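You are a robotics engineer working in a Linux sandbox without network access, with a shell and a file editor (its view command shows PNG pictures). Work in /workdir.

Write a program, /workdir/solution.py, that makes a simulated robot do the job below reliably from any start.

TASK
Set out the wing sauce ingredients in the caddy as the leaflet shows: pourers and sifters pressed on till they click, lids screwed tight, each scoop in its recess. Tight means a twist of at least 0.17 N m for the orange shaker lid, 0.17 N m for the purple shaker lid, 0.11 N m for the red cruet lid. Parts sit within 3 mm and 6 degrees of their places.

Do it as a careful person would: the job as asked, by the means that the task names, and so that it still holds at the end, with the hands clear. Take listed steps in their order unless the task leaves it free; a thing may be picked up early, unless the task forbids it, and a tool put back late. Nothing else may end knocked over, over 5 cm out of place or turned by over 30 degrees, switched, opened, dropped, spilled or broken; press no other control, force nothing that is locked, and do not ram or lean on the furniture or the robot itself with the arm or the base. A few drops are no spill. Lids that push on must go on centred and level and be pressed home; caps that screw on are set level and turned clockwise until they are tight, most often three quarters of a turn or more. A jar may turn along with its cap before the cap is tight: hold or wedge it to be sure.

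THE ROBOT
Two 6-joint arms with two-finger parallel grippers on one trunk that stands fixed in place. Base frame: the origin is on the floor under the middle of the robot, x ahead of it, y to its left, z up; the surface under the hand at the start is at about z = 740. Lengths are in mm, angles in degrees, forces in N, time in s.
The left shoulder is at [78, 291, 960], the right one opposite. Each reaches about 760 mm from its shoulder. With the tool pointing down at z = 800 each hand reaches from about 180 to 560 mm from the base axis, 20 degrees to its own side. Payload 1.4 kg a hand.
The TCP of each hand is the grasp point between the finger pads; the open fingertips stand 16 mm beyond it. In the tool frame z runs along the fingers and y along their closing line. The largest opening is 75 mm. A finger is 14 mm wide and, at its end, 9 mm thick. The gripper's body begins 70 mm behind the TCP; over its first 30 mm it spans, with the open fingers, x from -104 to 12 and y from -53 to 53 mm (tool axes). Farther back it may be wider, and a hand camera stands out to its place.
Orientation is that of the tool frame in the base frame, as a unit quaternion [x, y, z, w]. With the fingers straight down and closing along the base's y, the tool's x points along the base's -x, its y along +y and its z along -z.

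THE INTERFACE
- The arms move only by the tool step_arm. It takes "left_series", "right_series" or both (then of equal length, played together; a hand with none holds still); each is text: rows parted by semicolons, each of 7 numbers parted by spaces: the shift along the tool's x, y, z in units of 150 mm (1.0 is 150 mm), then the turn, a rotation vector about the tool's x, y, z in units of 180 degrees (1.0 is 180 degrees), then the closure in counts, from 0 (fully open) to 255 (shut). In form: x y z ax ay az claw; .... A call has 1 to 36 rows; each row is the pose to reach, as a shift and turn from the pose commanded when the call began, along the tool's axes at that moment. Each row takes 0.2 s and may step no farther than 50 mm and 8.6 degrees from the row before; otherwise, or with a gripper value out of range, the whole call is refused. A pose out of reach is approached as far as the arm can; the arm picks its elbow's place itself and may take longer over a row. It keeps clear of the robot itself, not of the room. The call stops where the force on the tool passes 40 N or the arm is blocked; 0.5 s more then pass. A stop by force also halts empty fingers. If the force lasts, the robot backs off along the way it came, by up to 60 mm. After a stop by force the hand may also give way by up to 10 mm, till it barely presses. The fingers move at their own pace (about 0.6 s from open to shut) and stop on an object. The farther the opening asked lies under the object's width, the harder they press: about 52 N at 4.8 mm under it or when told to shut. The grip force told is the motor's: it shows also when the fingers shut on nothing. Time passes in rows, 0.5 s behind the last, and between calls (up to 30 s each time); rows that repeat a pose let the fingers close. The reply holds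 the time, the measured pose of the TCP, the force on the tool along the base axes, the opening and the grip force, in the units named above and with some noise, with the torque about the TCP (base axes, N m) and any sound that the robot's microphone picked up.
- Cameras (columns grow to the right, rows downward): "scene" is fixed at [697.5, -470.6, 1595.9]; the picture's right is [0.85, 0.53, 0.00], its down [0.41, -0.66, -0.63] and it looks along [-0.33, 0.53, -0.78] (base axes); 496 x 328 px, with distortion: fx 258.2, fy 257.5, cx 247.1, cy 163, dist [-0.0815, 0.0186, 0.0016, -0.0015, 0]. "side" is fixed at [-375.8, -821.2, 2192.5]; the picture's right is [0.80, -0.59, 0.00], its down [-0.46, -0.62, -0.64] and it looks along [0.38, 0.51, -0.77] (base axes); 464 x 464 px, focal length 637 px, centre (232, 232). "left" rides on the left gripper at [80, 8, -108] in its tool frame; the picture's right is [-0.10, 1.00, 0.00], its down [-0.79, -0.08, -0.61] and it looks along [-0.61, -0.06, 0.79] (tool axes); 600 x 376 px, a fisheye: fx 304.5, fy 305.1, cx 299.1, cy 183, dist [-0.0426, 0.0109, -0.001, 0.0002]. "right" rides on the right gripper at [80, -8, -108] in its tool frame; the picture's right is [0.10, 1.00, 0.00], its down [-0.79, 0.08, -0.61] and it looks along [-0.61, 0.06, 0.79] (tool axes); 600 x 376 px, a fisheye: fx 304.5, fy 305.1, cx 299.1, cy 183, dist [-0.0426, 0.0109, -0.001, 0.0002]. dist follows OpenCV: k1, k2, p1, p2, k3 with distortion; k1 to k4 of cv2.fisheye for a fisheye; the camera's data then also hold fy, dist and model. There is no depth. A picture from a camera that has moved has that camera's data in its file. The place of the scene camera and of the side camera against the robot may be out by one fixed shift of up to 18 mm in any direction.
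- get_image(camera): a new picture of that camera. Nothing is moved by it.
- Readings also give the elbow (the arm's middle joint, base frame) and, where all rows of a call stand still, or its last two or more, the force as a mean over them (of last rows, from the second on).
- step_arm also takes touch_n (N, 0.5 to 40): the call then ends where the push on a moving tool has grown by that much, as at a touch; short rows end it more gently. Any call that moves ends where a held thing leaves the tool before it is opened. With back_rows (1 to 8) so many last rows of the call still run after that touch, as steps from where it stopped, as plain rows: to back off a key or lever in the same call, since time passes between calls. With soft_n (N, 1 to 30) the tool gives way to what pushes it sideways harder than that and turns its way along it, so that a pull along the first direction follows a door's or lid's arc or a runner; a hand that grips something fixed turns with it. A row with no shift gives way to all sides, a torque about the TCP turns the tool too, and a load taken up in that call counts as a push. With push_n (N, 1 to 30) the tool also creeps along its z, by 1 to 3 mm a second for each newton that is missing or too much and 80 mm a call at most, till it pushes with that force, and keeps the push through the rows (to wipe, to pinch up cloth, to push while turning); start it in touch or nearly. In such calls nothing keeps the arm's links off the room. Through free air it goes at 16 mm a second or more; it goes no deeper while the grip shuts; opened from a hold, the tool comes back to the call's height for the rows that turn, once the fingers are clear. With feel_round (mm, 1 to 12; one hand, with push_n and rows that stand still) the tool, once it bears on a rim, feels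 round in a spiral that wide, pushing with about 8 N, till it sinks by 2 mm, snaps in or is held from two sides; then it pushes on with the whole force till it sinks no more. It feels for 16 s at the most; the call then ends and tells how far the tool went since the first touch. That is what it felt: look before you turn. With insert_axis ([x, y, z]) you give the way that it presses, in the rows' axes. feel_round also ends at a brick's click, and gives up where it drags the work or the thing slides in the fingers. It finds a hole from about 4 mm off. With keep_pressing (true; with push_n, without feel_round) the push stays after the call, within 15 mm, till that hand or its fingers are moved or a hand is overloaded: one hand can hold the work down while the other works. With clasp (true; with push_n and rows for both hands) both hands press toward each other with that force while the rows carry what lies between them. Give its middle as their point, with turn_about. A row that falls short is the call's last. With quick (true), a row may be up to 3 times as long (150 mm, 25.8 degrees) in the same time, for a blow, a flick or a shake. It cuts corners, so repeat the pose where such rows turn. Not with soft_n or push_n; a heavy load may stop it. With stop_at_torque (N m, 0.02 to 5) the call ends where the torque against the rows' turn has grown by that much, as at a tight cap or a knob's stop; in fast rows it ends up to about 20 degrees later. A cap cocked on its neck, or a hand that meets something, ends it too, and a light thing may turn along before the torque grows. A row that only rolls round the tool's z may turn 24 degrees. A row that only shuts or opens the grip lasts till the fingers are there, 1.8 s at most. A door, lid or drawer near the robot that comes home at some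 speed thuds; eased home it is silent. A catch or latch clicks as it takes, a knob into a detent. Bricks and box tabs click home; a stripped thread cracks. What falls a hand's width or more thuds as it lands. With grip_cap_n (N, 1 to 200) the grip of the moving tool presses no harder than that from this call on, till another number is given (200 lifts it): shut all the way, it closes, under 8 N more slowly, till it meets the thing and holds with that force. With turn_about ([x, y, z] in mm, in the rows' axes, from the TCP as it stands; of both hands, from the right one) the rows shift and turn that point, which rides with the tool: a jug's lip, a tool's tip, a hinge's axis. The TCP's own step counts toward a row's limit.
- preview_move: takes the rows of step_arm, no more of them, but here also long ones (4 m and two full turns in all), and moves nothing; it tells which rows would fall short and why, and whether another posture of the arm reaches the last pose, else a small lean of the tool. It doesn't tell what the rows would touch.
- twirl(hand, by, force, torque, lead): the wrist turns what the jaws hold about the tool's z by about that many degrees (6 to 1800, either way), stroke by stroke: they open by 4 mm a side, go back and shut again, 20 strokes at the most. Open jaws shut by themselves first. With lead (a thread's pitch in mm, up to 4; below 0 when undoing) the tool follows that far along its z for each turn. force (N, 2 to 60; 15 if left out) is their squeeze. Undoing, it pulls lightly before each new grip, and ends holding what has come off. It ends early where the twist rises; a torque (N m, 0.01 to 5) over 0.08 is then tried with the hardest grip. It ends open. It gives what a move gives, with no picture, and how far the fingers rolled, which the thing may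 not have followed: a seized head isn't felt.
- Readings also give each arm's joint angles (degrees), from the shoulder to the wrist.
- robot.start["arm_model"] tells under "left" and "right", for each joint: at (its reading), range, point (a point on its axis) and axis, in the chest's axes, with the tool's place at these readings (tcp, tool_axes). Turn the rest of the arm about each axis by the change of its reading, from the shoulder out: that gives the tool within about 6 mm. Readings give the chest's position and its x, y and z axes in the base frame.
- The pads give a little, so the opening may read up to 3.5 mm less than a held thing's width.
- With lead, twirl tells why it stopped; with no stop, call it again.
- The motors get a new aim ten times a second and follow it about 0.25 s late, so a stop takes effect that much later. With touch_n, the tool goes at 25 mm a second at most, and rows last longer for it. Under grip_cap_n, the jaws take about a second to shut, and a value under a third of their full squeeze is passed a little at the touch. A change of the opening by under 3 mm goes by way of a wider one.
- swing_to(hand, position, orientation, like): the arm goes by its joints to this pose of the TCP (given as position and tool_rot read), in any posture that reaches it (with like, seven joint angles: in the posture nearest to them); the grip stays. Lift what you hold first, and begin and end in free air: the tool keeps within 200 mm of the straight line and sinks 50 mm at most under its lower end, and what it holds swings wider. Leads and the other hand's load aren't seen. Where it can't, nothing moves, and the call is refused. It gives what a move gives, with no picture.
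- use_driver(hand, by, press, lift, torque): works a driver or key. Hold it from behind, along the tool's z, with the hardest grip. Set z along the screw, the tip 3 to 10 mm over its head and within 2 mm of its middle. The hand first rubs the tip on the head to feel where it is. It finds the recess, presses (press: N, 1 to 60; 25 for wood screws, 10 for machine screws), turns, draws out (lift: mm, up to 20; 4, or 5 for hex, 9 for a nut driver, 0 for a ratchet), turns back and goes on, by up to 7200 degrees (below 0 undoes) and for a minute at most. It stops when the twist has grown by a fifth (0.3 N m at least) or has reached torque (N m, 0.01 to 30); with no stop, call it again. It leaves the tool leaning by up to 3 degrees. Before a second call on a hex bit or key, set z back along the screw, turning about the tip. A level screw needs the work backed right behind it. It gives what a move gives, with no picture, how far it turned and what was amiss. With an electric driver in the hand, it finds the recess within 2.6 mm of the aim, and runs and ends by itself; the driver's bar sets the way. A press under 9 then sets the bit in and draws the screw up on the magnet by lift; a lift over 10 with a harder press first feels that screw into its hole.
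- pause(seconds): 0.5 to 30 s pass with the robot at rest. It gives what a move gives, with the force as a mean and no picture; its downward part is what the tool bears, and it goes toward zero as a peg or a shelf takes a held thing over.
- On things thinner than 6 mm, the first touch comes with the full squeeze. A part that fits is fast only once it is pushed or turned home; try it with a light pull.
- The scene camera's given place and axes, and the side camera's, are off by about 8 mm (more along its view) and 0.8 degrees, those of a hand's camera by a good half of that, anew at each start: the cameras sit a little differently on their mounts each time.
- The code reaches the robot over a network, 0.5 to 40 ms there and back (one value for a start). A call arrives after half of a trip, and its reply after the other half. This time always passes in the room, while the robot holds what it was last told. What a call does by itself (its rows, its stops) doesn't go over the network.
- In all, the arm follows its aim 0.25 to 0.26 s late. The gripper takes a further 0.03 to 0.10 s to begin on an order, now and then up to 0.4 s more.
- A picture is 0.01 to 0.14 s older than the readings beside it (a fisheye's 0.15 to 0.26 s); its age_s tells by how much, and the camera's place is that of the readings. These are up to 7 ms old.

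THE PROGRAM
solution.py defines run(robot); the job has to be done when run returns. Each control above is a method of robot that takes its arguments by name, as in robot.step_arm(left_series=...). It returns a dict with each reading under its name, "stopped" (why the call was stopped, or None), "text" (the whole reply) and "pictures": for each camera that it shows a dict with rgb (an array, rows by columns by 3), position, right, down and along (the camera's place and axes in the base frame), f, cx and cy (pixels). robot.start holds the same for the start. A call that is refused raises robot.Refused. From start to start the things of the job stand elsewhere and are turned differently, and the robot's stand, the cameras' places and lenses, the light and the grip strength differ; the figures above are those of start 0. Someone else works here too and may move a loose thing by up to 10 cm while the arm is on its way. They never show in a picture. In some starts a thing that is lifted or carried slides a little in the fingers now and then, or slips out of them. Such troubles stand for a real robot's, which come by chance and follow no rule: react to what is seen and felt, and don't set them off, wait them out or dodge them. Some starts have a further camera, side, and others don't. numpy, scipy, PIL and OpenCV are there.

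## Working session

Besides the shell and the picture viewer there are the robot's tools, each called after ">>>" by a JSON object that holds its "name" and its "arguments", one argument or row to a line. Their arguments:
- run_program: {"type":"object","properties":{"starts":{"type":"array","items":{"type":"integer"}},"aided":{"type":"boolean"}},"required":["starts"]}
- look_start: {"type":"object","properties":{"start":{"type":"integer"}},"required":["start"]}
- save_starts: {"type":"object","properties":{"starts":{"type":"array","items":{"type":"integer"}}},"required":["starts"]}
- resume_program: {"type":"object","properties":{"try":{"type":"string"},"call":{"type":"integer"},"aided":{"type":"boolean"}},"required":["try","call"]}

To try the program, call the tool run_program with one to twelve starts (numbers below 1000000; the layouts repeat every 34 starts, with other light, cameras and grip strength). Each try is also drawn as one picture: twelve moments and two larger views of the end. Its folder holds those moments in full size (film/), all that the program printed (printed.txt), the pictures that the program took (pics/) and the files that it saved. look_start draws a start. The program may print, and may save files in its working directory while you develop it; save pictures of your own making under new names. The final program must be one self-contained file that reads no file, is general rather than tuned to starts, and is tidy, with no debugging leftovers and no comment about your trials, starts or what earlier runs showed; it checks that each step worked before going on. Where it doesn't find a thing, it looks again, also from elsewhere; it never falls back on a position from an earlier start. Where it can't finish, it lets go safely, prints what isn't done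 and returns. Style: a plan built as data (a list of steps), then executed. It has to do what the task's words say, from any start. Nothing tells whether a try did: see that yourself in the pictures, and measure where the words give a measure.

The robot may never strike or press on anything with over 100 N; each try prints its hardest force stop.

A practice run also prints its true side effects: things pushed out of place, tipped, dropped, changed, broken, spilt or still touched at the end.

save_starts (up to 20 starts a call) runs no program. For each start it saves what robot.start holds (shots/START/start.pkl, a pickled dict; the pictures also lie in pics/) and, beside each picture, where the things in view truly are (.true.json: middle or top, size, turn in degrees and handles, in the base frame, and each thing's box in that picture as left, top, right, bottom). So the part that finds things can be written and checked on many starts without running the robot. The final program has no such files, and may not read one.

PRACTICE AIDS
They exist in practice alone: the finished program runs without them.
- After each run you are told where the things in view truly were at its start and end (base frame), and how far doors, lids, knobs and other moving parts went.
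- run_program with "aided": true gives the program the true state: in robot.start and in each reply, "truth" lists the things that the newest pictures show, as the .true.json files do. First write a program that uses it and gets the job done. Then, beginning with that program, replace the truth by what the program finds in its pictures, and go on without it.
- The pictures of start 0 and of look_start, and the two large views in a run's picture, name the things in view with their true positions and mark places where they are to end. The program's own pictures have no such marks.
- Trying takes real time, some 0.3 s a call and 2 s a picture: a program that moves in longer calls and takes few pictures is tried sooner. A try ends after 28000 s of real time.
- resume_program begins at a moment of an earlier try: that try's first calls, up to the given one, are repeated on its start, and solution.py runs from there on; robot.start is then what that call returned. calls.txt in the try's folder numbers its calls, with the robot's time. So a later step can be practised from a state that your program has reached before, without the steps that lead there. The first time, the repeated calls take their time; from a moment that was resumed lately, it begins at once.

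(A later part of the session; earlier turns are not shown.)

View /workdir/view/a.png

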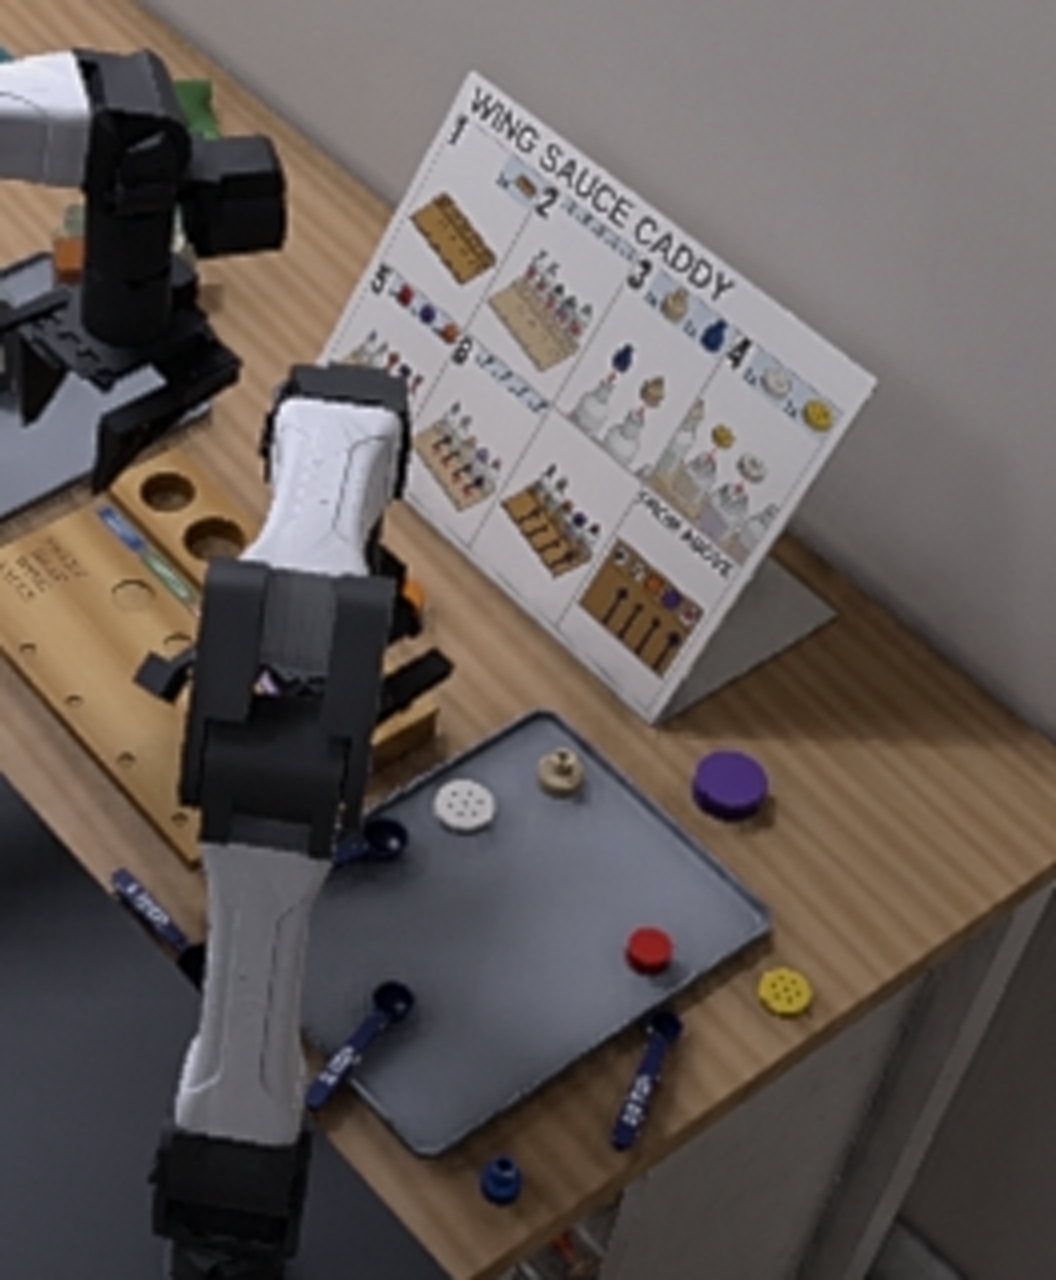

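View /workdir/view/b.png

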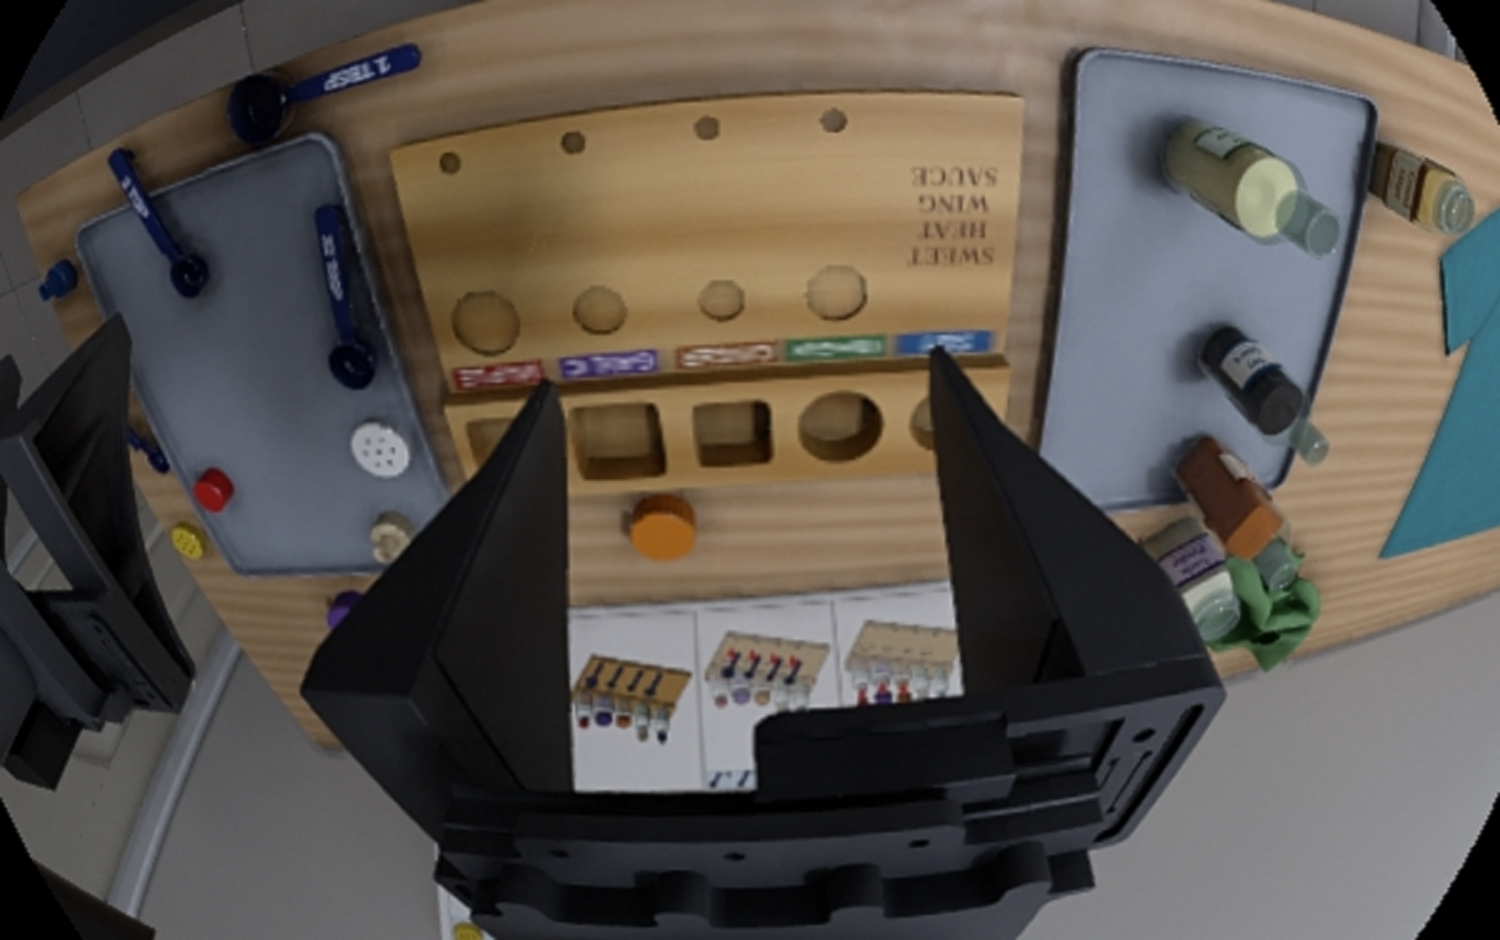

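View /workdir/view/c.png

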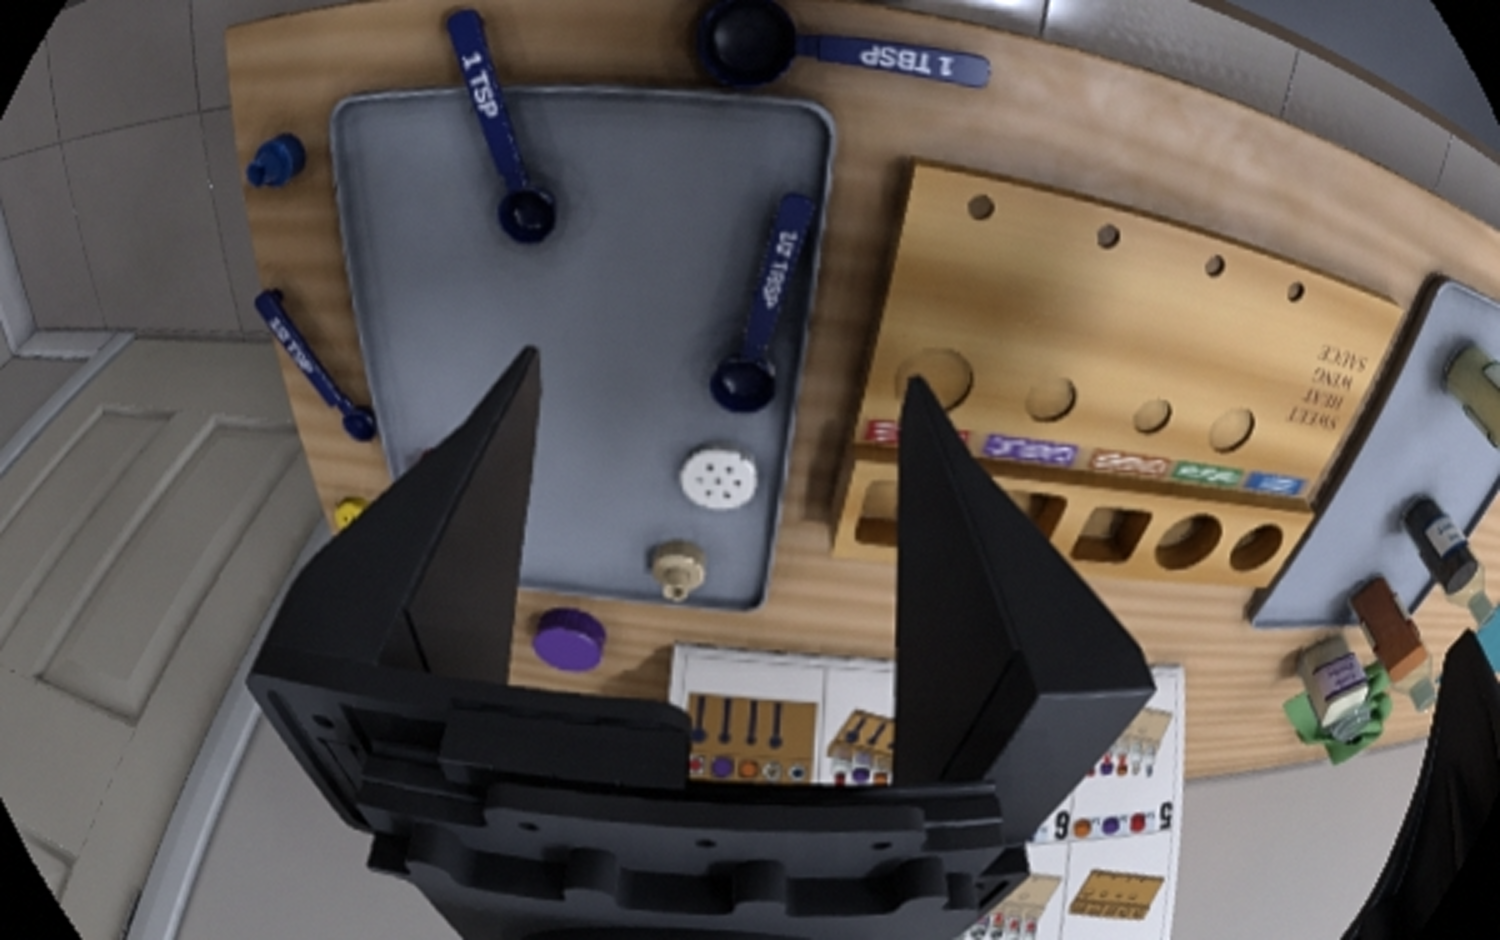

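```bash
cd /workdir; cat > tools/layouts.py <<'E'
import json,glob,pickle,cv2,numpy as np
def truth(s):
    T={}
    for f in glob.glob(f'/workdir/shots/{s}/pics/*.true.json'):
        for t in json.load(open(f))['things']: T[t['name']]=t
    return T
if __name__=='__main__':
    names=set()
    for s in range(34):
        T=truth(s); names|=set(T)
        st=pickle.load(open(f'shots/{s}/start.pkl','rb'))
        c=T['bamboo caddy']
        print(s,c['centre'],c['yaw'],c['foot_top_z'],list(st['pictures']),st['left_position'],st['right_position'],st['chest position'],st['pictures']['scene']['position'],st['pictures']['scene']['rgb'].shape,st['pictures']['left']['rgb'].shape,st['pictures']['left']['f'])
    print(names)
    for n in sorted(names):
        A=np.array([truth(s)[n]['centre']+truth(s)[n]['size']+[truth(s)[n]['tilt']] for s in range(34) if n in truth(s)])
        print(n,len(A),A.min(0),A.max(0))
E
python3 tools/layouts.py
python3 - <<'E'
import cv2,numpy as np,os
for k in range(3):
    ims=[]
    for s in range(k*12,k*12+12):
        f=f'/workdir/shots/{s}/pics/000_side.png'
        if not os.path.exists(f): f=f'/workdir/shots/{s}/pics/000_scene.png'
        im=cv2.imread(f) if os.path.exists(f) else np.zeros((464,464,3),np.uint8)
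        im=cv2.resize(im,(464,464)); cv2.putText(im,str(s),(5,25),0,1,(0,255,255),2); ims.append(im)
    cv2.imwrite(f'/workdir/view/m{k}.png',np.vstack([np.hstack(ims[i*4:i*4+4]) for i in range(3)]))
E
```

```text
0 [380.0, 159.0, 757.0] -91.0 [740.0, 774.0] ['scene', 'right', 'left', 'side'] [286.6, 170.0, 1010.9] [264.8, -63.6, 963.4] [-0.1, -0.0, 960.1] [ 697.5 -470.6 1595.9] (328, 496, 3) (376, 600, 3) 304.5
1 [500.0, 10.0, 757.0] -90.0 [740.0, 774.0] ['scene', 'right', 'left', 'side'] [261.7, 76.3, 999.0] [339.2, -200.3, 963.0] [-0.0, 0.0, 959.9] [ 608.8  762.8 1525.5] (328, 496, 3) (376, 600, 3) 304.5
2 [375.0, 22.0, 757.0] -89.0 [740.0, 774.0] ['scene', 'right', 'left', 'side'] [292.3, 410.5, 960.5] [318.9, -231.3, 963.2] [-0.0, 0.1, 960.0] [  682.8 -1162.8  2181.7] (328, 496, 3) (376, 600, 3) 304.5
3 [526.0, 48.0, 757.0] 86.0 [740.0, 774.0] ['scene', 'right', 'left', 'side'] [264.5, 71.5, 988.4] [235.5, -490.3, 994.8] [-0.1, 0.1, 960.1] [ 492.3 -584.4 1712.8] (328, 496, 3) (376, 600, 3) 304.5
4 [450.0, 210.0, 757.0] -90.0 [740.0, 774.0] ['scene', 'right', 'left', 'side'] [333.3, 212.9, 963.3] [276.8, -443.7, 1010.3] [0.1, 0.1, 960.1] [ 722.4  983.5 1419.9] (328, 496, 3) (376, 600, 3) 304.5
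5 [328.0, 116.0, 757.0] -91.0 [740.0, 774.0] ['scene', 'right', 'left', 'side'] [293.8, 159.0, 1011.5] [263.5, -457.4, 1019.1] [0.1, -0.1, 959.9] [ 650.1  523.6 1708.6] (328, 496, 3) (376, 600, 3) 304.5
6 [395.0, 75.0, 757.0] -89.0 [740.0, 774.0] ['scene', 'right', 'left', 'side'] [277.9, 435.5, 961.0] [370.7, -192.7, 962.7] [-0.1, -0.0, 959.9] [ 629.5  793.5 1522.7] (328, 496, 3) (376, 600, 3) 304.5
7 [400.0, 110.0, 757.0] -90.0 [740.0, 774.0] ['scene', 'right', 'left', 'side'] [263.4, 461.3, 962.3] [307.6, -126.9, 962.9] [-0.0, 0.1, 960.1] [ 699.2  758.1 1547.6] (328, 496, 3) (376, 600, 3) 304.5
8 [487.0, 65.0, 757.0] -180.0 [740.0, 774.0] ['scene', 'right', 'left', 'side'] [287.0, 419.1, 989.9] [292.4, -163.0, 988.7] [0.1, 0.1, 959.9] [ 709.8  742.6 1560.1] (328, 496, 3) (376, 600, 3) 304.5
9 [429.0, 219.0, 757.0] 6.0 [740.0, 774.0] ['scene', 'right', 'left', 'side'] [292.4, 263.8, 995.3] [298.0, -404.4, 960.8] [0.0, -0.1, 959.9] [  19.8 1255.7 1608.7] (328, 496, 3) (376, 600, 3) 304.5
10 [350.0, 210.0, 757.0] -90.0 [740.0, 774.0] ['scene', 'right', 'left', 'side'] [300.6, 145.6, 963.0] [306.1, -299.1, 961.3] [-0.1, -0.0, 960.2] [ 402.7  990.  1538.3] (328, 496, 3) (376, 600, 3) 304.5
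11 [332.0, 170.0, 757.0] -91.0 [740.0, 774.0] ['scene', 'right', 'left', 'side'] [236.7, 490.8, 962.4] [281.9, -432.0, 1005.4] [0.1, 0.1, 960.1] [ 661.1 1061.5 1832.4] (328, 496, 3) (376, 600, 3) 304.5
12 [413.0, 46.0, 757.0] -9.0 [740.0, 774.0] ['scene', 'right', 'left', 'side'] [299.2, 397.6, 961.6] [280.3, -278.7, 963.8] [-0.2, 0.1, 959.9] [ 644.2 -692.4 1533.3] (328, 496, 3) (376, 600, 3) 304.5
13 [400.0, 110.0, 757.0] -90.0 [740.0, 774.0] ['scene', 'right', 'left', 'side'] [268.1, 454.5, 961.4] [347.4, -185.4, 962.9] [-0.1, 0.0, 960.0] [ 709.4 -422.4 1698.3] (328, 496, 3) (376, 600, 3) 304.5
14 [400.0, 60.0, 757.0] -90.0 [740.0, 774.0] ['scene', 'right', 'left', 'side'] [284.1, 426.6, 959.9] [286.5, -170.1, 1019.5] [0.0, -0.2, 960.0] [ 516.  -754.4 1412.6] (328, 496, 3) (376, 600, 3) 304.5
15 [400.0, 60.0, 757.0] -90.0 [740.0, 774.0] ['scene', 'right', 'left', 'side'] [272.8, 19.4, 964.0] [300.8, -255.0, 1028.6] [-0.1, 0.0, 959.9] [ 614.6 1153.6 1726.4] (328, 496, 3) (376, 600, 3) 304.5
16 [388.0, 144.0, 757.0] -179.0 [740.0, 774.0] ['scene', 'right', 'left', 'side'] [323.5, 82.2, 964.9] [287.1, -169.4, 996.3] [-0.0, 0.2, 960.0] [ 159.7 1057.1 1398.9] (328, 496, 3) (376, 600, 3) 304.5
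17 [337.0, 64.0, 757.0] -100.0 [740.0, 774.0] ['scene', 'right', 'left', 'side'] [281.4, 435.8, 988.1] [294.6, -155.6, 1007.6] [0.0, 0.1, 959.9] [   5.6 -798.8 1875.2] (328, 496, 3) (376, 600, 3) 304.5
18 [400.0, 160.0, 757.0] -90.0 [740.0, 774.0] ['scene', 'right', 'left', 'side'] [316.5, 109.0, 962.7] [293.8, -157.3, 1020.5] [0.2, -0.1, 960.0] [  95.6 1006.1 1441.9] (328, 496, 3) (376, 600, 3) 304.5
19 [483.0, 112.0, 757.0] -91.0 [740.0, 774.0] ['scene', 'right', 'left', 'side'] [269.5, 455.4, 960.9] [255.4, -471.9, 962.5] [-0.0, -0.1, 960.1] [ 114.6 -399.  1747.4] (328, 496, 3) (376, 600, 3) 304.5
20 [431.0, 163.0, 757.0] -79.0 [740.0, 774.0] ['scene', 'right', 'left', 'side'] [259.3, 462.9, 1022.1] [348.9, -183.1, 963.9] [-0.0, 0.0, 960.1] [ 637.2 -833.8 1797.3] (328, 496, 3) (376, 600, 3) 304.5
21 [400.0, 110.0, 757.0] -90.0 [740.0, 774.0] ['scene', 'right', 'left', 'side'] [282.5, 437.0, 961.8] [239.7, -487.3, 1001.6] [0.0, -0.1, 960.1] [-382.6  835.2 2241.3] (328, 496, 3) (376, 600, 3) 304.5
22 [450.0, 60.0, 757.0] -90.0 [740.0, 774.0] ['scene', 'right', 'left', 'side'] [289.2, 416.7, 961.4] [313.4, -239.4, 963.1] [0.0, -0.0, 959.9] [-332.  -805.8 2220. ] (328, 496, 3) (376, 600, 3) 304.5
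23 [344.0, 29.0, 757.0] -91.0 [740.0, 774.0] ['scene', 'right', 'left', 'side'] [290.3, 415.9, 961.1] [321.0, -229.1, 991.0] [-0.1, 0.1, 960.0] [ 668.2 -662.8 1600.2] (328, 496, 3) (376, 600, 3) 304.5
24 [387.0, 214.0, 757.0] 92.0 [740.0, 774.0] ['scene', 'right', 'left', 'side'] [240.6, 490.5, 963.5] [319.7, -93.5, 963.8] [0.1, -0.1, 959.9] [ 580.2 1046.1 1417.4] (328, 496, 3) (376, 600, 3) 304.5
25 [400.0, 60.0, 757.0] -90.0 [740.0, 774.0] ['scene', 'right', 'left', 'side'] [300.5, 396.8, 961.6] [287.0, -270.1, 1020.0] [-0.1, 0.0, 960.0] [ 677.8 -526.1 1660.2] (328, 496, 3) (376, 600, 3) 304.5
26 [485.0, 74.0, 757.0] -89.0 [740.0, 774.0] ['scene', 'right', 'left', 'side'] [283.0, 435.6, 962.4] [318.8, -232.7, 963.2] [-0.0, 0.0, 960.0] [-184.1 -656.  1909.4] (328, 496, 3) (376, 600, 3) 304.5
27 [455.0, 159.0, 757.0] -89.0 [740.0, 774.0] ['scene', 'right', 'left', 'side'] [293.7, 157.3, 998.9] [276.0, -444.4, 1024.2] [0.0, -0.1, 959.9] [ 806.3 -638.3 1968. ] (328, 496, 3) (376, 600, 3) 304.5
28 [350.0, 60.0, 757.0] -90.0 [740.0, 774.0] ['scene', 'right', 'left', 'side'] [303.3, 389.0, 961.4] [341.7, -252.1, 983.5] [0.0, 0.1, 960.0] [ 653.9  756.3 1478.9] (328, 496, 3) (376, 600, 3) 304.5
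29 [450.0, 160.0, 757.0] -90.0 [740.0, 774.0] ['scene', 'right', 'left', 'side'] [271.2, 455.4, 962.0] [303.2, -138.2, 963.1] [-0.0, -0.2, 959.9] [ 651.8 1049.1 1895.7] (328, 496, 3) (376, 600, 3) 304.5
30 [350.0, 110.0, 757.0] -90.0 [740.0, 774.0] ['scene', 'right', 'left', 'side'] [318.0, 98.6, 963.3] [342.7, -196.8, 963.2] [0.0, 0.1, 960.0] [ 124.9  898.  1498. ] (328, 496, 3) (376, 600, 3) 304.5
31 [400.0, 160.0, 757.0] -90.0 [740.0, 774.0] ['scene', 'right', 'left', 'side'] [298.6, 147.3, 963.1] [278.1, -435.9, 960.4] [0.1, -0.1, 960.2] [ 657.9 1127.5 1564.5] (328, 496, 3) (376, 600, 3) 304.5
32 [540.0, 157.0, 757.0] -82.0 [740.0, 774.0] ['scene', 'right', 'left', 'side'] [258.0, 464.4, 1010.9] [264.9, -460.3, 960.7] [-0.0, -0.2, 960.2] [ 186.5 -481.1 1685.8] (328, 496, 3) (376, 600, 3) 304.5
33 [496.0, 181.0, 757.0] 166.0 [740.0, 774.0] ['scene', 'right', 'left', 'side'] [251.0, 476.7, 1022.6] [271.2, -446.4, 961.8] [0.1, -0.1, 960.0] [ 688.3  829.4 1500.8] (328, 496, 3) (376, 600, 3) 304.5
{'maple cruet', 'orange shaker lid', 'ginger shaker', 'half tablespoon scoop', 'garlic shaker', 'teaspoon scoop', 'blue pourer', 'white sifter', 'beige pourer', 'soy cruet', 'purple shaker lid', 'vinegar cruet', 'yellow sifter', 'half teaspoon scoop', 'bamboo caddy', 'tablespoon scoop'}
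bamboo caddy 34 [328.  10. 757. 324. 220.  34.   0.] [540. 219. 757. 324. 220.  34.   0.]
beige pourer 34 [ 173. -449.  754.   32.   32.   29.    0.] [721. 144. 758.  32.  32.  29.   0.]
blue pourer 34 [ 205. -467.  754.   26.   26.   29.    0.] [683.  12. 758.  26.  26.  29.   0.]
garlic shaker 34 [288. 320. 787.  51.  51.  94.   0.] [698. 660. 791.  51.  51.  94.   0.]
ginger shaker 34 [190.  68. 784.  42.  42.  88.   0.] [613. 690. 788.  42.  42.  88.   0.]
half tablespoon scoop 34 [ 225. -313.  748.   33.  118.   16.    0.] [570. 218. 752.  33. 118.  16.   0.]
half teaspoon scoop 34 [ 217. -443.  741.   24.  113.   16.    0.] [562. -55. 753.  24. 113.  16.  12.]
maple cruet 34 [260.  18. 804.  45.  45. 128.   0.] [763. 589. 808.  45.  45. 128.   0.]
orange shaker lid 34 [ 264. -464.  750.   43.   43.   20.    0.] [723. 191. 754.  43.  43.  20.   0.]
purple shaker lid 34 [ 214. -410.  750.   51.   51.   20.    0.] [723. 174. 754.  51.  51.  20.   0.]
soy cruet 34 [200.  99. 801.  41.  41. 122.   0.] [735. 712. 805.  41.  41. 122.   0.]
tablespoon scoop 34 [ 220. -472.  750.   41.  122.   19.    0.] [715. -35. 754.  41. 122.  19.   0.]
teaspoon scoop 34 [ 197. -302.  748.   29.  116.   16.    0.] [621.  82. 752.  29. 116.  16.   4.]
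vinegar cruet 34 [281. 243. 803.  46.  46. 126.   0.] [604. 698. 807.  46.  46. 126.   0.]
white sifter 34 [ 237. -401.  745.   43.   43.   10.    0.] [714. 240. 749.  43.  43.  10.   0.]
yellow sifter 34 [ 271. -422.  745.   35.   35.   10.    0.] [710.  91. 749.  35.  35.  10.   0.]
```

View /workdir/view/m0.png

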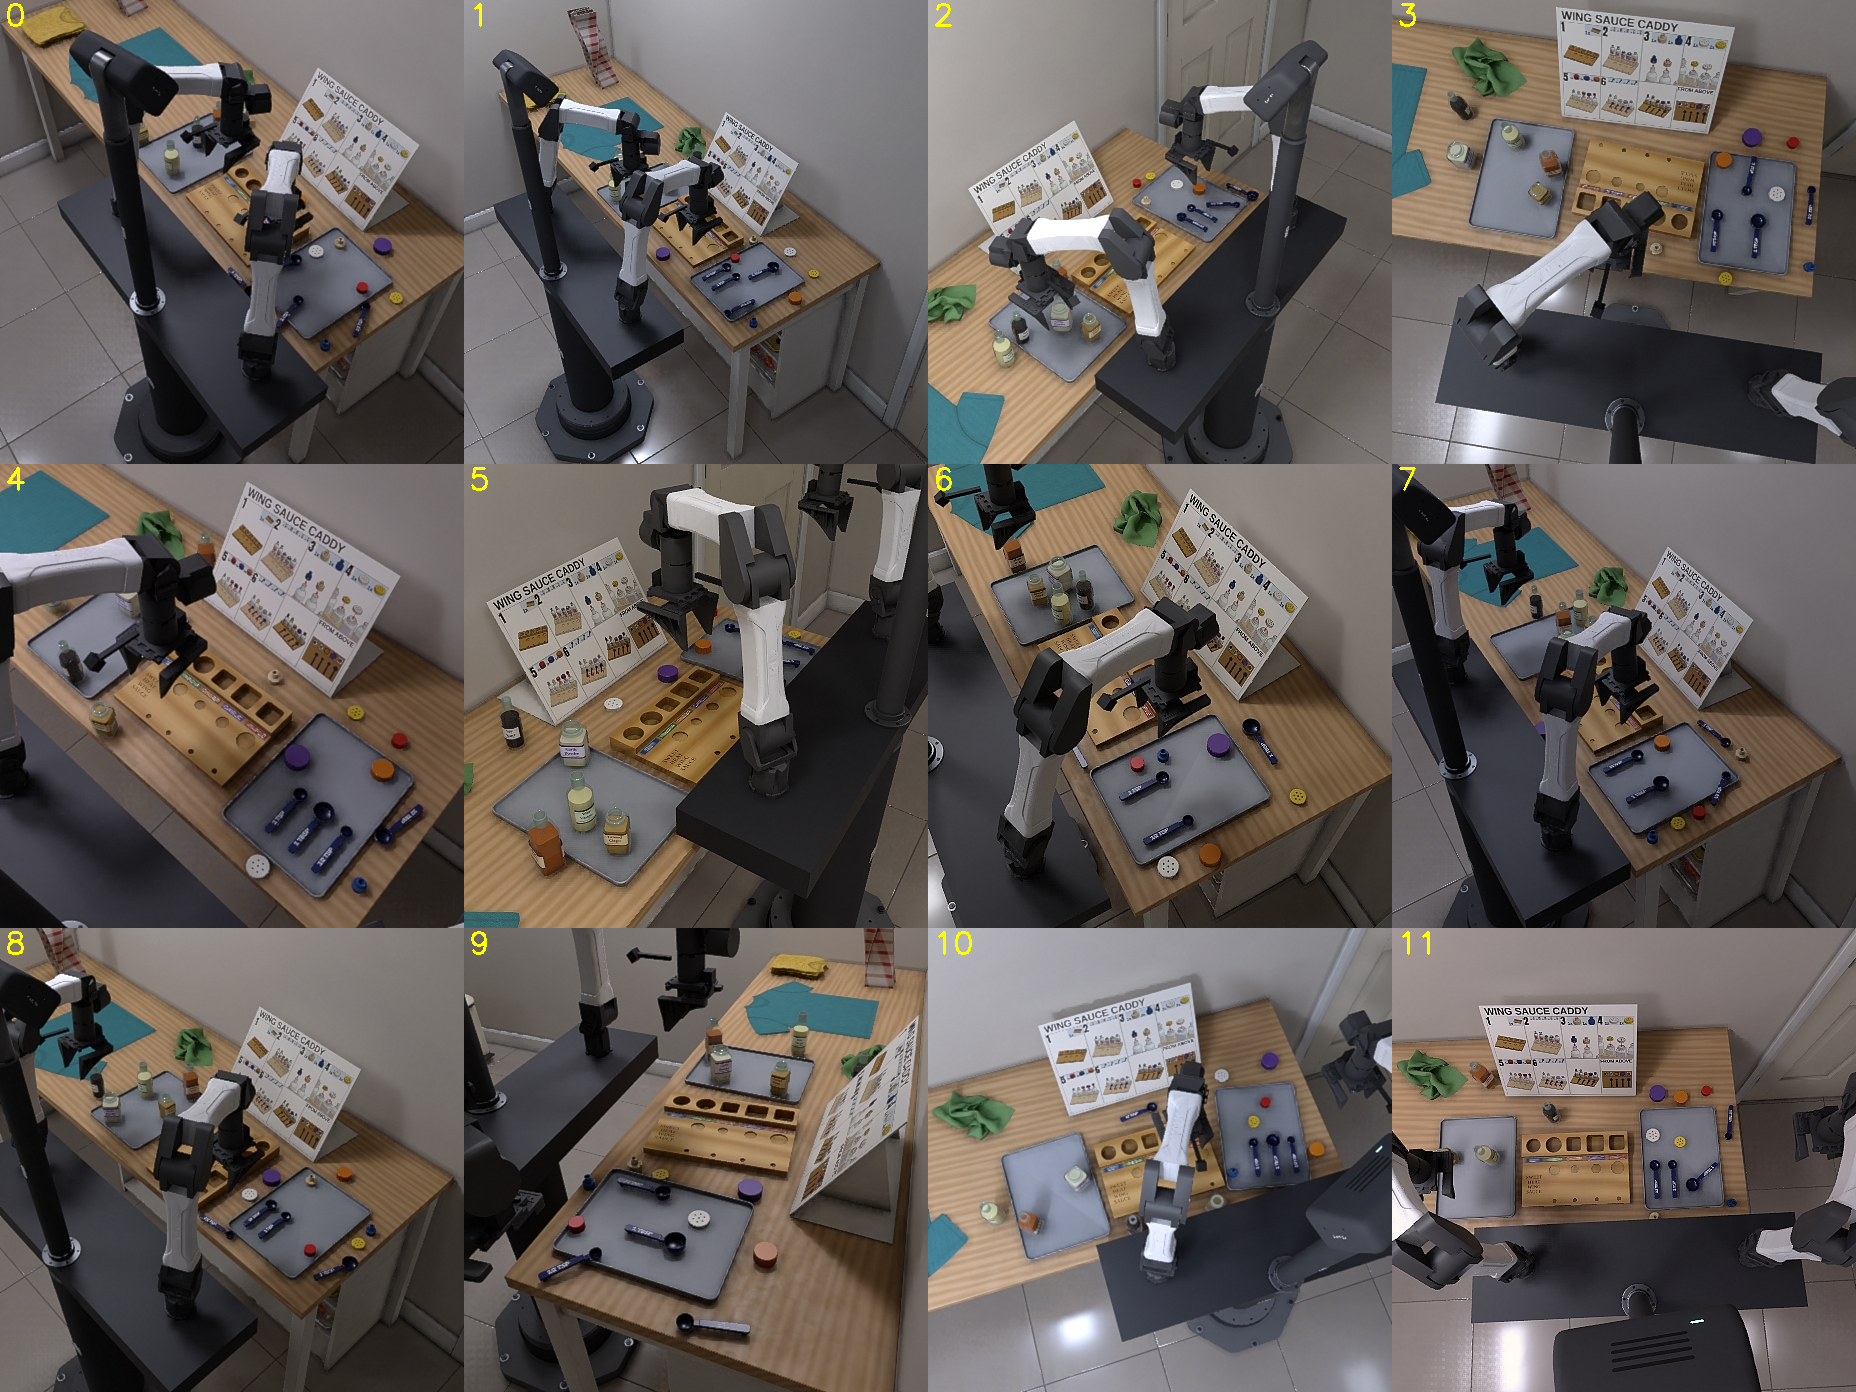

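>>> {"name": "look_start", "arguments": {
  "start": 4
}}

```text
clock: 0.0
left_position: [333.3, 212.9, 963.3]
left_tool_rot: [0.001, 1.0, 0.001, 0.003]
left_contact_force: [0.5, 0.1, 0.3]
left_moment: [0.03, -0.01, 0.03]
left_width: 75.1
left_grasp_force: 0.0
left_joint angles: [15.5, 12.3, 0.0, 94.7, 72.8, 90.2, 15.4]
left_elbow: [134.0, 278.6, 1217.4]
right_position: [276.8, -443.7, 1010.3]
right_tool_rot: [0.001, 1.0, -0.008, 0.002]
right_contact_force: [-0.3, 0.6, 0.1]
right_moment: [-0.02, -0.02, 0.0]
right_width: 74.8
right_grasp_force: 0.0
right_joint angles: [-28.5, 5.3, 0.0, 92.2, 81.9, 90.7, -28.3]
right_elbow: [96.4, -321.9, 1220.6]
chest position: [0.1, 0.1, 960.1]
chest axes: [[1.0, 0.0, 0.0], [0.0, 1.0, 0.0], [0.0, 0.0, 1.0]]
pictures: runs/003_start4/pics/000_scene.png, runs/003_start4/pics/000_right.png, runs/003_start4/pics/000_left.png, runs/003_start4/pics/000_side.png
```

```bash
cd /workdir; cat > tools/plot.py <<'E'
import sys; sys.path.insert(0,'tools')
from layouts import *
col={'maple':(0,80,200),'orange':(0,140,255),'ginger':(60,180,200),'garlic':(200,100,200),'blue':(255,0,0),'white':(120,120,120),'beige':(130,170,190),'soy':(0,0,0),'purple':(150,0,120),'vinegar':(0,180,0),'yellow':(0,220,220),'bamboo':(50,130,180)}
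def draw(s,k=0.3):
    im=np.full((int(850*k),int(1400*k),3),255,np.uint8)
    P=lambda x,y:(int((800-y)*k),int((850-x)*k))
    for n,t in truth(s).items():
        c=col.get(n.split()[0],(90,30,0)); x,y,_=t['centre']; a=np.radians(t['yaw']); w,h,_=t['size']
        R=np.array([[np.cos(a),-np.sin(a)],[np.sin(a),np.cos(a)]])
        if 'scoop' in n or n.split()[0] in('bamboo','maple','garlic','ginger'):
            pts=[P(*(np.array([x,y])+R@np.array([i*w/2,j*h/2]))) for i,j in((1,1),(1,-1),(-1,-1),(-1,1))]
            cv2.polylines(im,[np.array(pts)],True,c,1)
            if 'scoop' in n or 'caddy' in n:
                cv2.circle(im,P(*(np.array([x,y])+R@np.array([0,h/2-15]))),3,c,-1)
        else: cv2.circle(im,P(x,y),int(w/2*k),c,-1)
    for sy in(300,-300):
        cv2.circle(im,P(60,sy),4,(0,0,255),-1); cv2.circle(im,P(60,sy),int(560*k),(200,200,255),1)
    cv2.putText(im,str(s),(5,20),0,0.7,(0,0,0),2); cv2.rectangle(im,(0,0),(im.shape[1]-1,im.shape[0]-1),(0,0,0),1)
    return im
ims=[draw(s) for s in range(34)]; ims.append(ims[0]*0)
cv2.imwrite('view/plot.png',np.vstack([np.hstack(ims[i*5:i*5+5]) for i in range(7)]))
E
python3 tools/plot.py
```

```text
(no output)
```

View /workdir/view/plot.png

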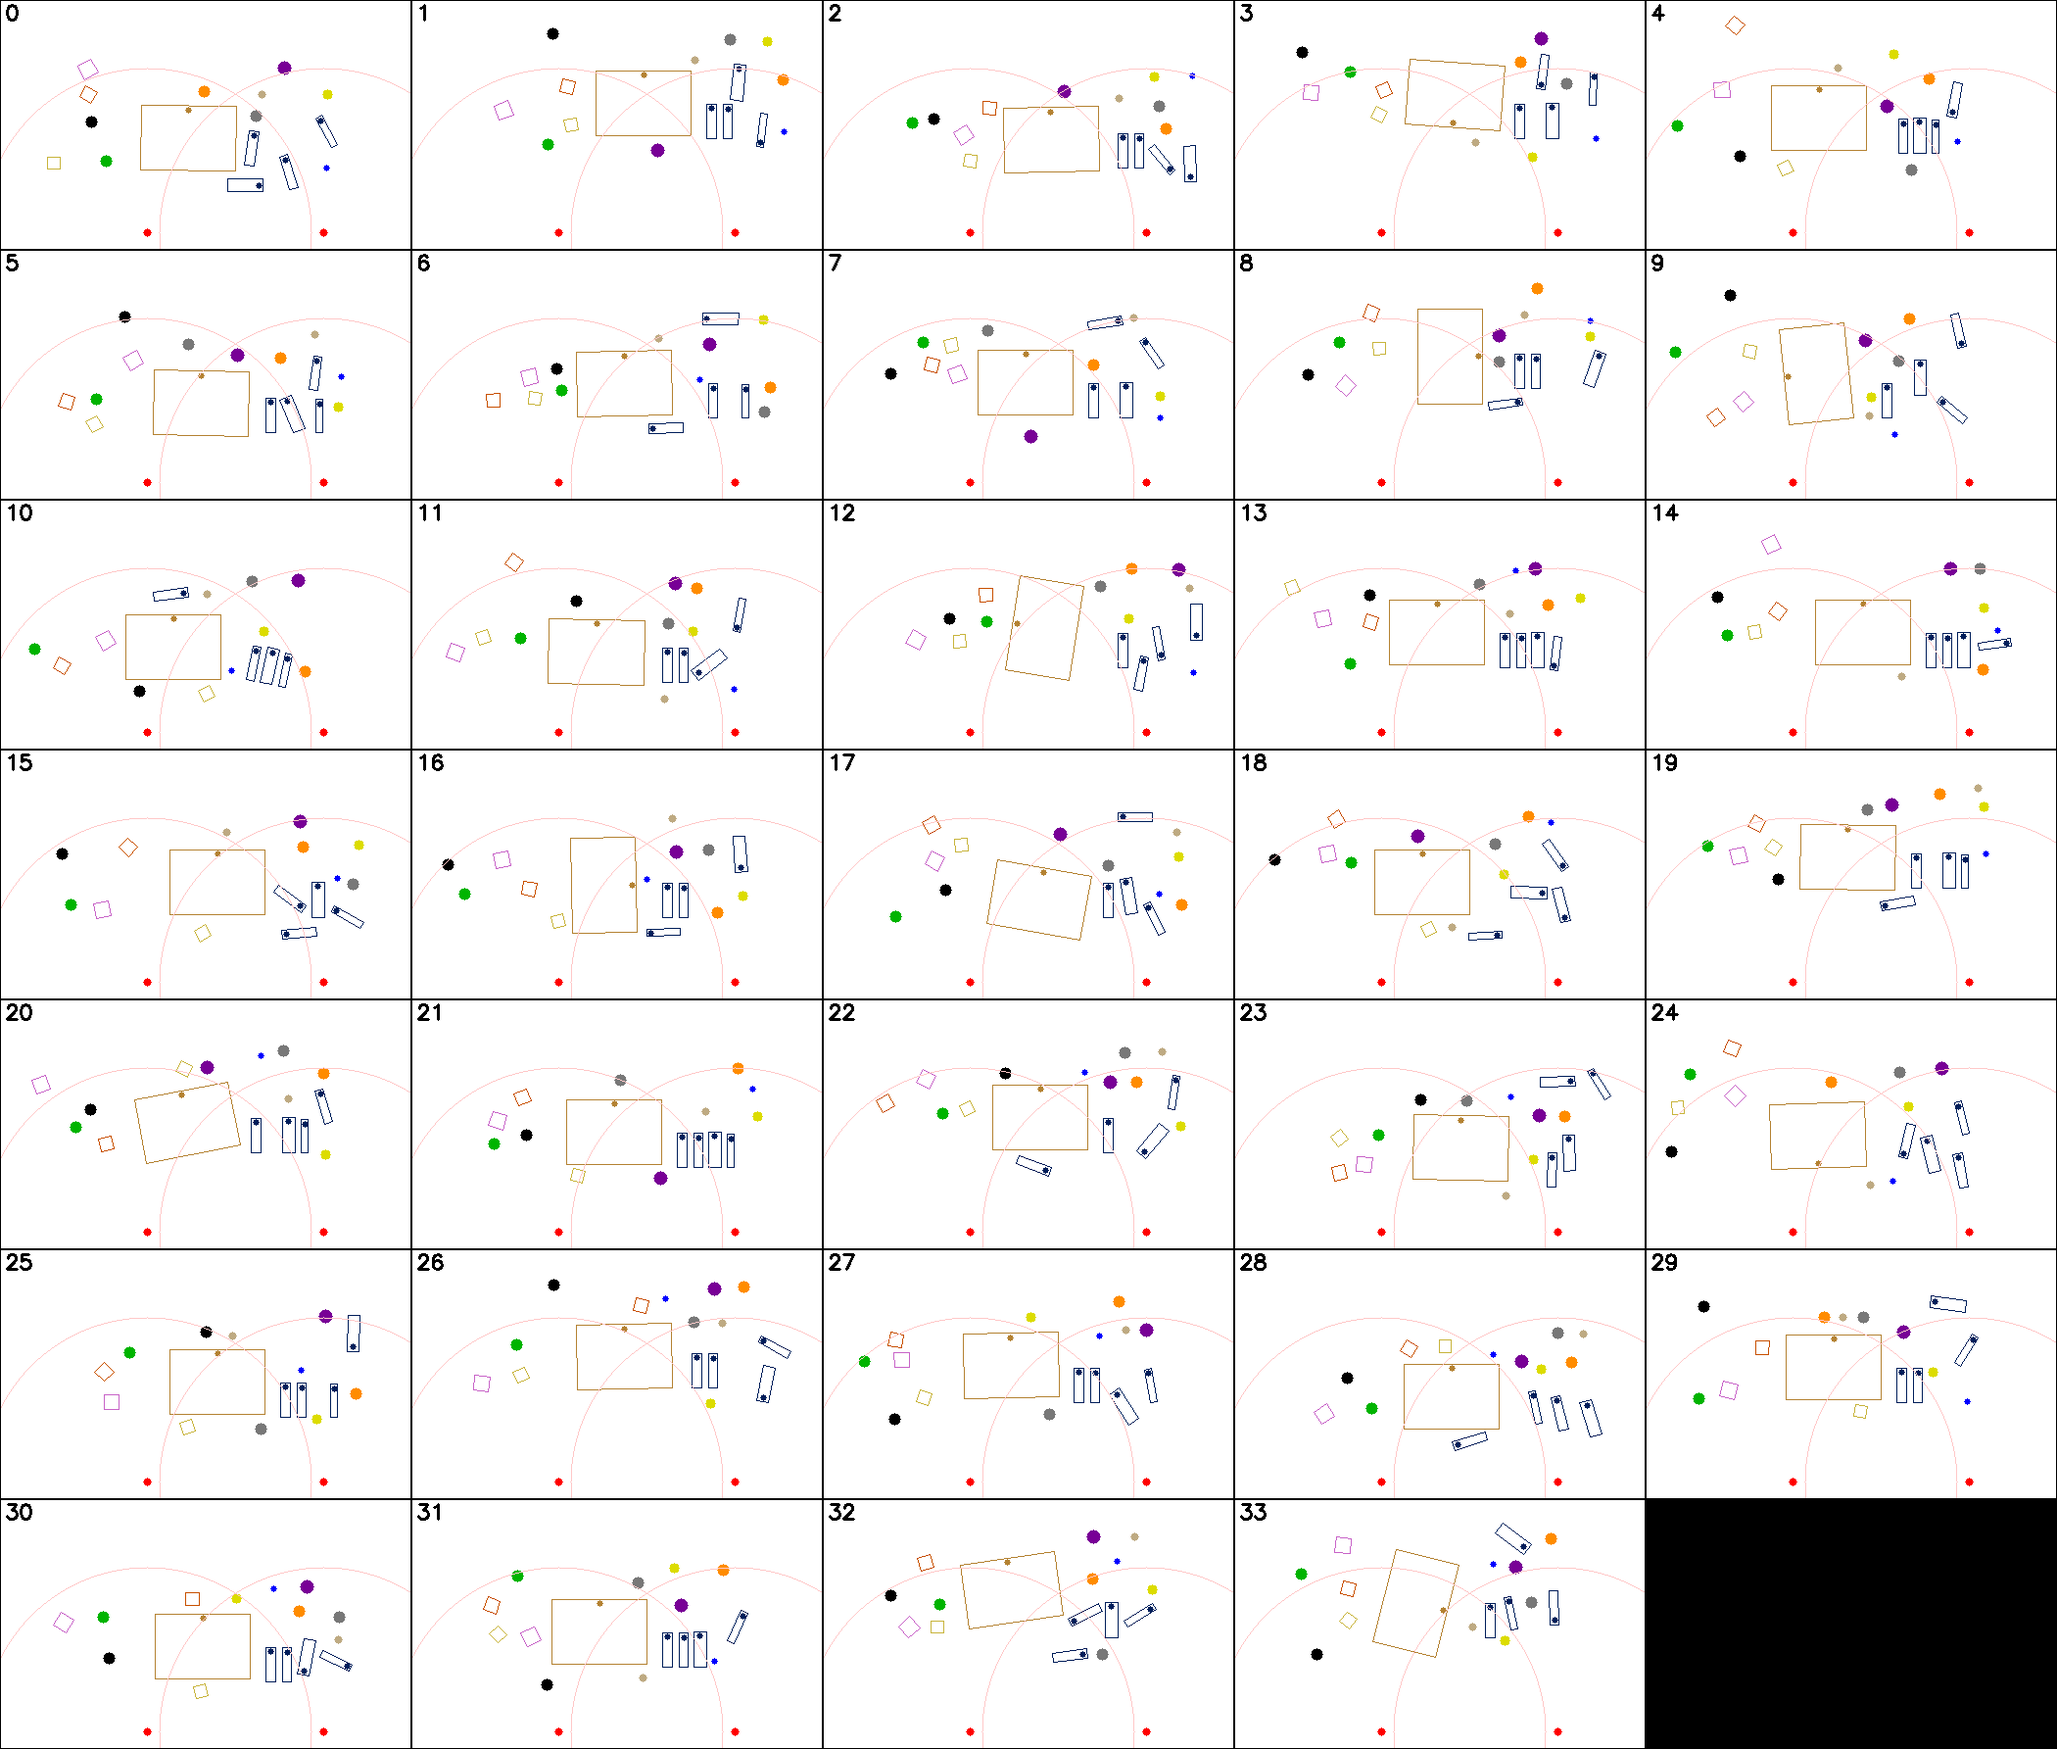

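```bash
cd /workdir; cat > kin.py <<'E'
import numpy as np
from scipy.spatial.transform import Rotation as Rot
def fk_model(m,q):
    T=np.eye(4)
    for p,a,q0,qi in zip(m['point'],m['axis'],m['at'],q):
        a=np.array(a,float)
        if not a.any(): continue
        R=Rot.from_rotvec(a/np.linalg.norm(a)*np.radians(qi-q0)).as_matrix()
        A=np.eye(4); A[:3,:3]=R; A[:3,3]=np.array(p)-R@np.array(p); T=T@A
    E=np.eye(4); E[:3,:3]=np.array(m['tool_axes']).T; E[:3,3]=m['tcp']
    return T@E
if __name__=='__main__':
    import pickle
    np.set_printoptions(precision=3,suppress=True)
    for s in (0,4,9):
      st=pickle.load(open(f'shots/{s}/start.pkl','rb'))
      for h in('left','right'):
        m=st['arm_model'][h]
        print(s,h); print(fk_model(m,[0,0,0,90,90,90,0])[:3])
        if s==0:
          for k in range(7):
            q=np.array([0,0,0,90,90,90,0.]); 
            mm=dict(m); mm['tcp']=m['point'][k]; mm['tool_axes']=[m['axis'][k],[0,0,0],[0,0,0]]
            qq=np.array(m['at']); qq[:k]=q[:k]
            T=fk_model(mm,qq); print('  ',k,T[:3,3],T[:3,0])
E
python3 kin.py
cat > solution.py <<'E'
import numpy as np, time, os, sys, pickle
from scipy.spatial.transform import Rotation as Rot
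def run(robot):
    print(os.getcwd(), os.listdir('.'), os.path.exists('/workdir/kin.py'), sys.version, os.cpu_count())
    print([a for a in dir(robot) if not a.startswith('_')])
    r=robot.start
    print(r.get('truth'))
    def show(r,t):
        print('dt',round(time.time()-t,2), {k:(v if k not in('pictures','text','left','right','scene','side','truth') else (list(v) if k=='pictures' else '')) for k,v in r.items()}); print(r['text'])
    t=time.time(); r=robot.step_arm(left_series='; '.join(f'0 0 0 0 {-k*8/180:.4f} 0 0' for k in range(1,2))); show(r,t)
    t=time.time(); r=robot.get_image(camera='left'); show(r,t)
    t=time.time(); r=robot.preview_move(left_series='-3 0 0 0 0 0 0'); show(r,t)
    def pose(tilt,yaw=0):
        return (Rot.from_euler('z',yaw,degrees=True)*Rot.from_euler('y',-tilt,degrees=True)*Rot.from_quat([0,1,0,0])).as_quat().tolist()
    for p,tl in (([480,250,1050],25),([560,250,1000],25),([560,150,1000],25),([600,250,1100],10),([600,150,1080],20)):
        try:
            t=time.time(); r=robot.swing_to(hand='left',position=p,orientation=pose(tl)); show(r,t)
        except robot.Refused as e: print('refused',e)
        t=time.time(); r=robot.get_image(camera='left'); print(time.time()-t)
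    t=time.time(); r=robot.pause(seconds=1); show(r,t)
E
```

```text
0 left
[[ -1.     -0.      0.    281.047]
 [ -0.      1.      0.    299.969]
 [ -0.      0.     -1.     83.732]]
   0 [ 60.  300.  -40.9] [ 0.  0. -1.]
   1 [ 79.949 299.983   0.   ] [-0.  1.  0.]
   2 [ 79.949 299.983  -0.   ] [0. 0. 0.]
   3 [ 80.006 300.017 264.011] [-0.  1. -0.]
   4 [325.018 299.965 324.023] [-0.  1.  0.]
   5 [364.507 300.07  249.999] [1. 0. 0.]
   6 [324.985 299.99  214.722] [-0. -0.  1.]
0 right
[[  -1.      -0.       0.     280.997]
 [  -0.       1.      -0.    -300.052]
 [  -0.      -0.      -1.      83.753]]
   0 [  60.  -300.   -40.9] [0. 0. 1.]
   1 [  80.017 -299.94     0.   ] [-0.  1.  0.]
   2 [  80.017 -299.94     0.   ] [0. 0. 0.]
   3 [  80.015 -299.962  264.014] [-0.  1.  0.]
   4 [ 325.039 -299.97   324.045] [-0.  1. -0.]
   5 [ 364.46  -300.002  250.041] [-1. -0. -0.]
   6 [ 325.032 -300.024  214.744] [ 0. -0. -1.]
4 left
[[ -1.      0.      0.    280.987]
 [  0.      1.     -0.    299.953]
 [ -0.     -0.     -1.     83.647]]
4 right
[[  -1.      -0.      -0.     281.026]
 [  -0.       1.      -0.    -299.987]
 [   0.      -0.      -1.      83.737]]
9 left
[[ -1.      0.      0.    281.035]
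 [  0.      1.     -0.    300.019]
 [ -0.     -0.     -1.     83.655]]
9 right
[[  -1.      -0.      -0.     280.956]
 [  -0.       1.      -0.    -299.979]
 [   0.      -0.      -1.      83.713]]
```

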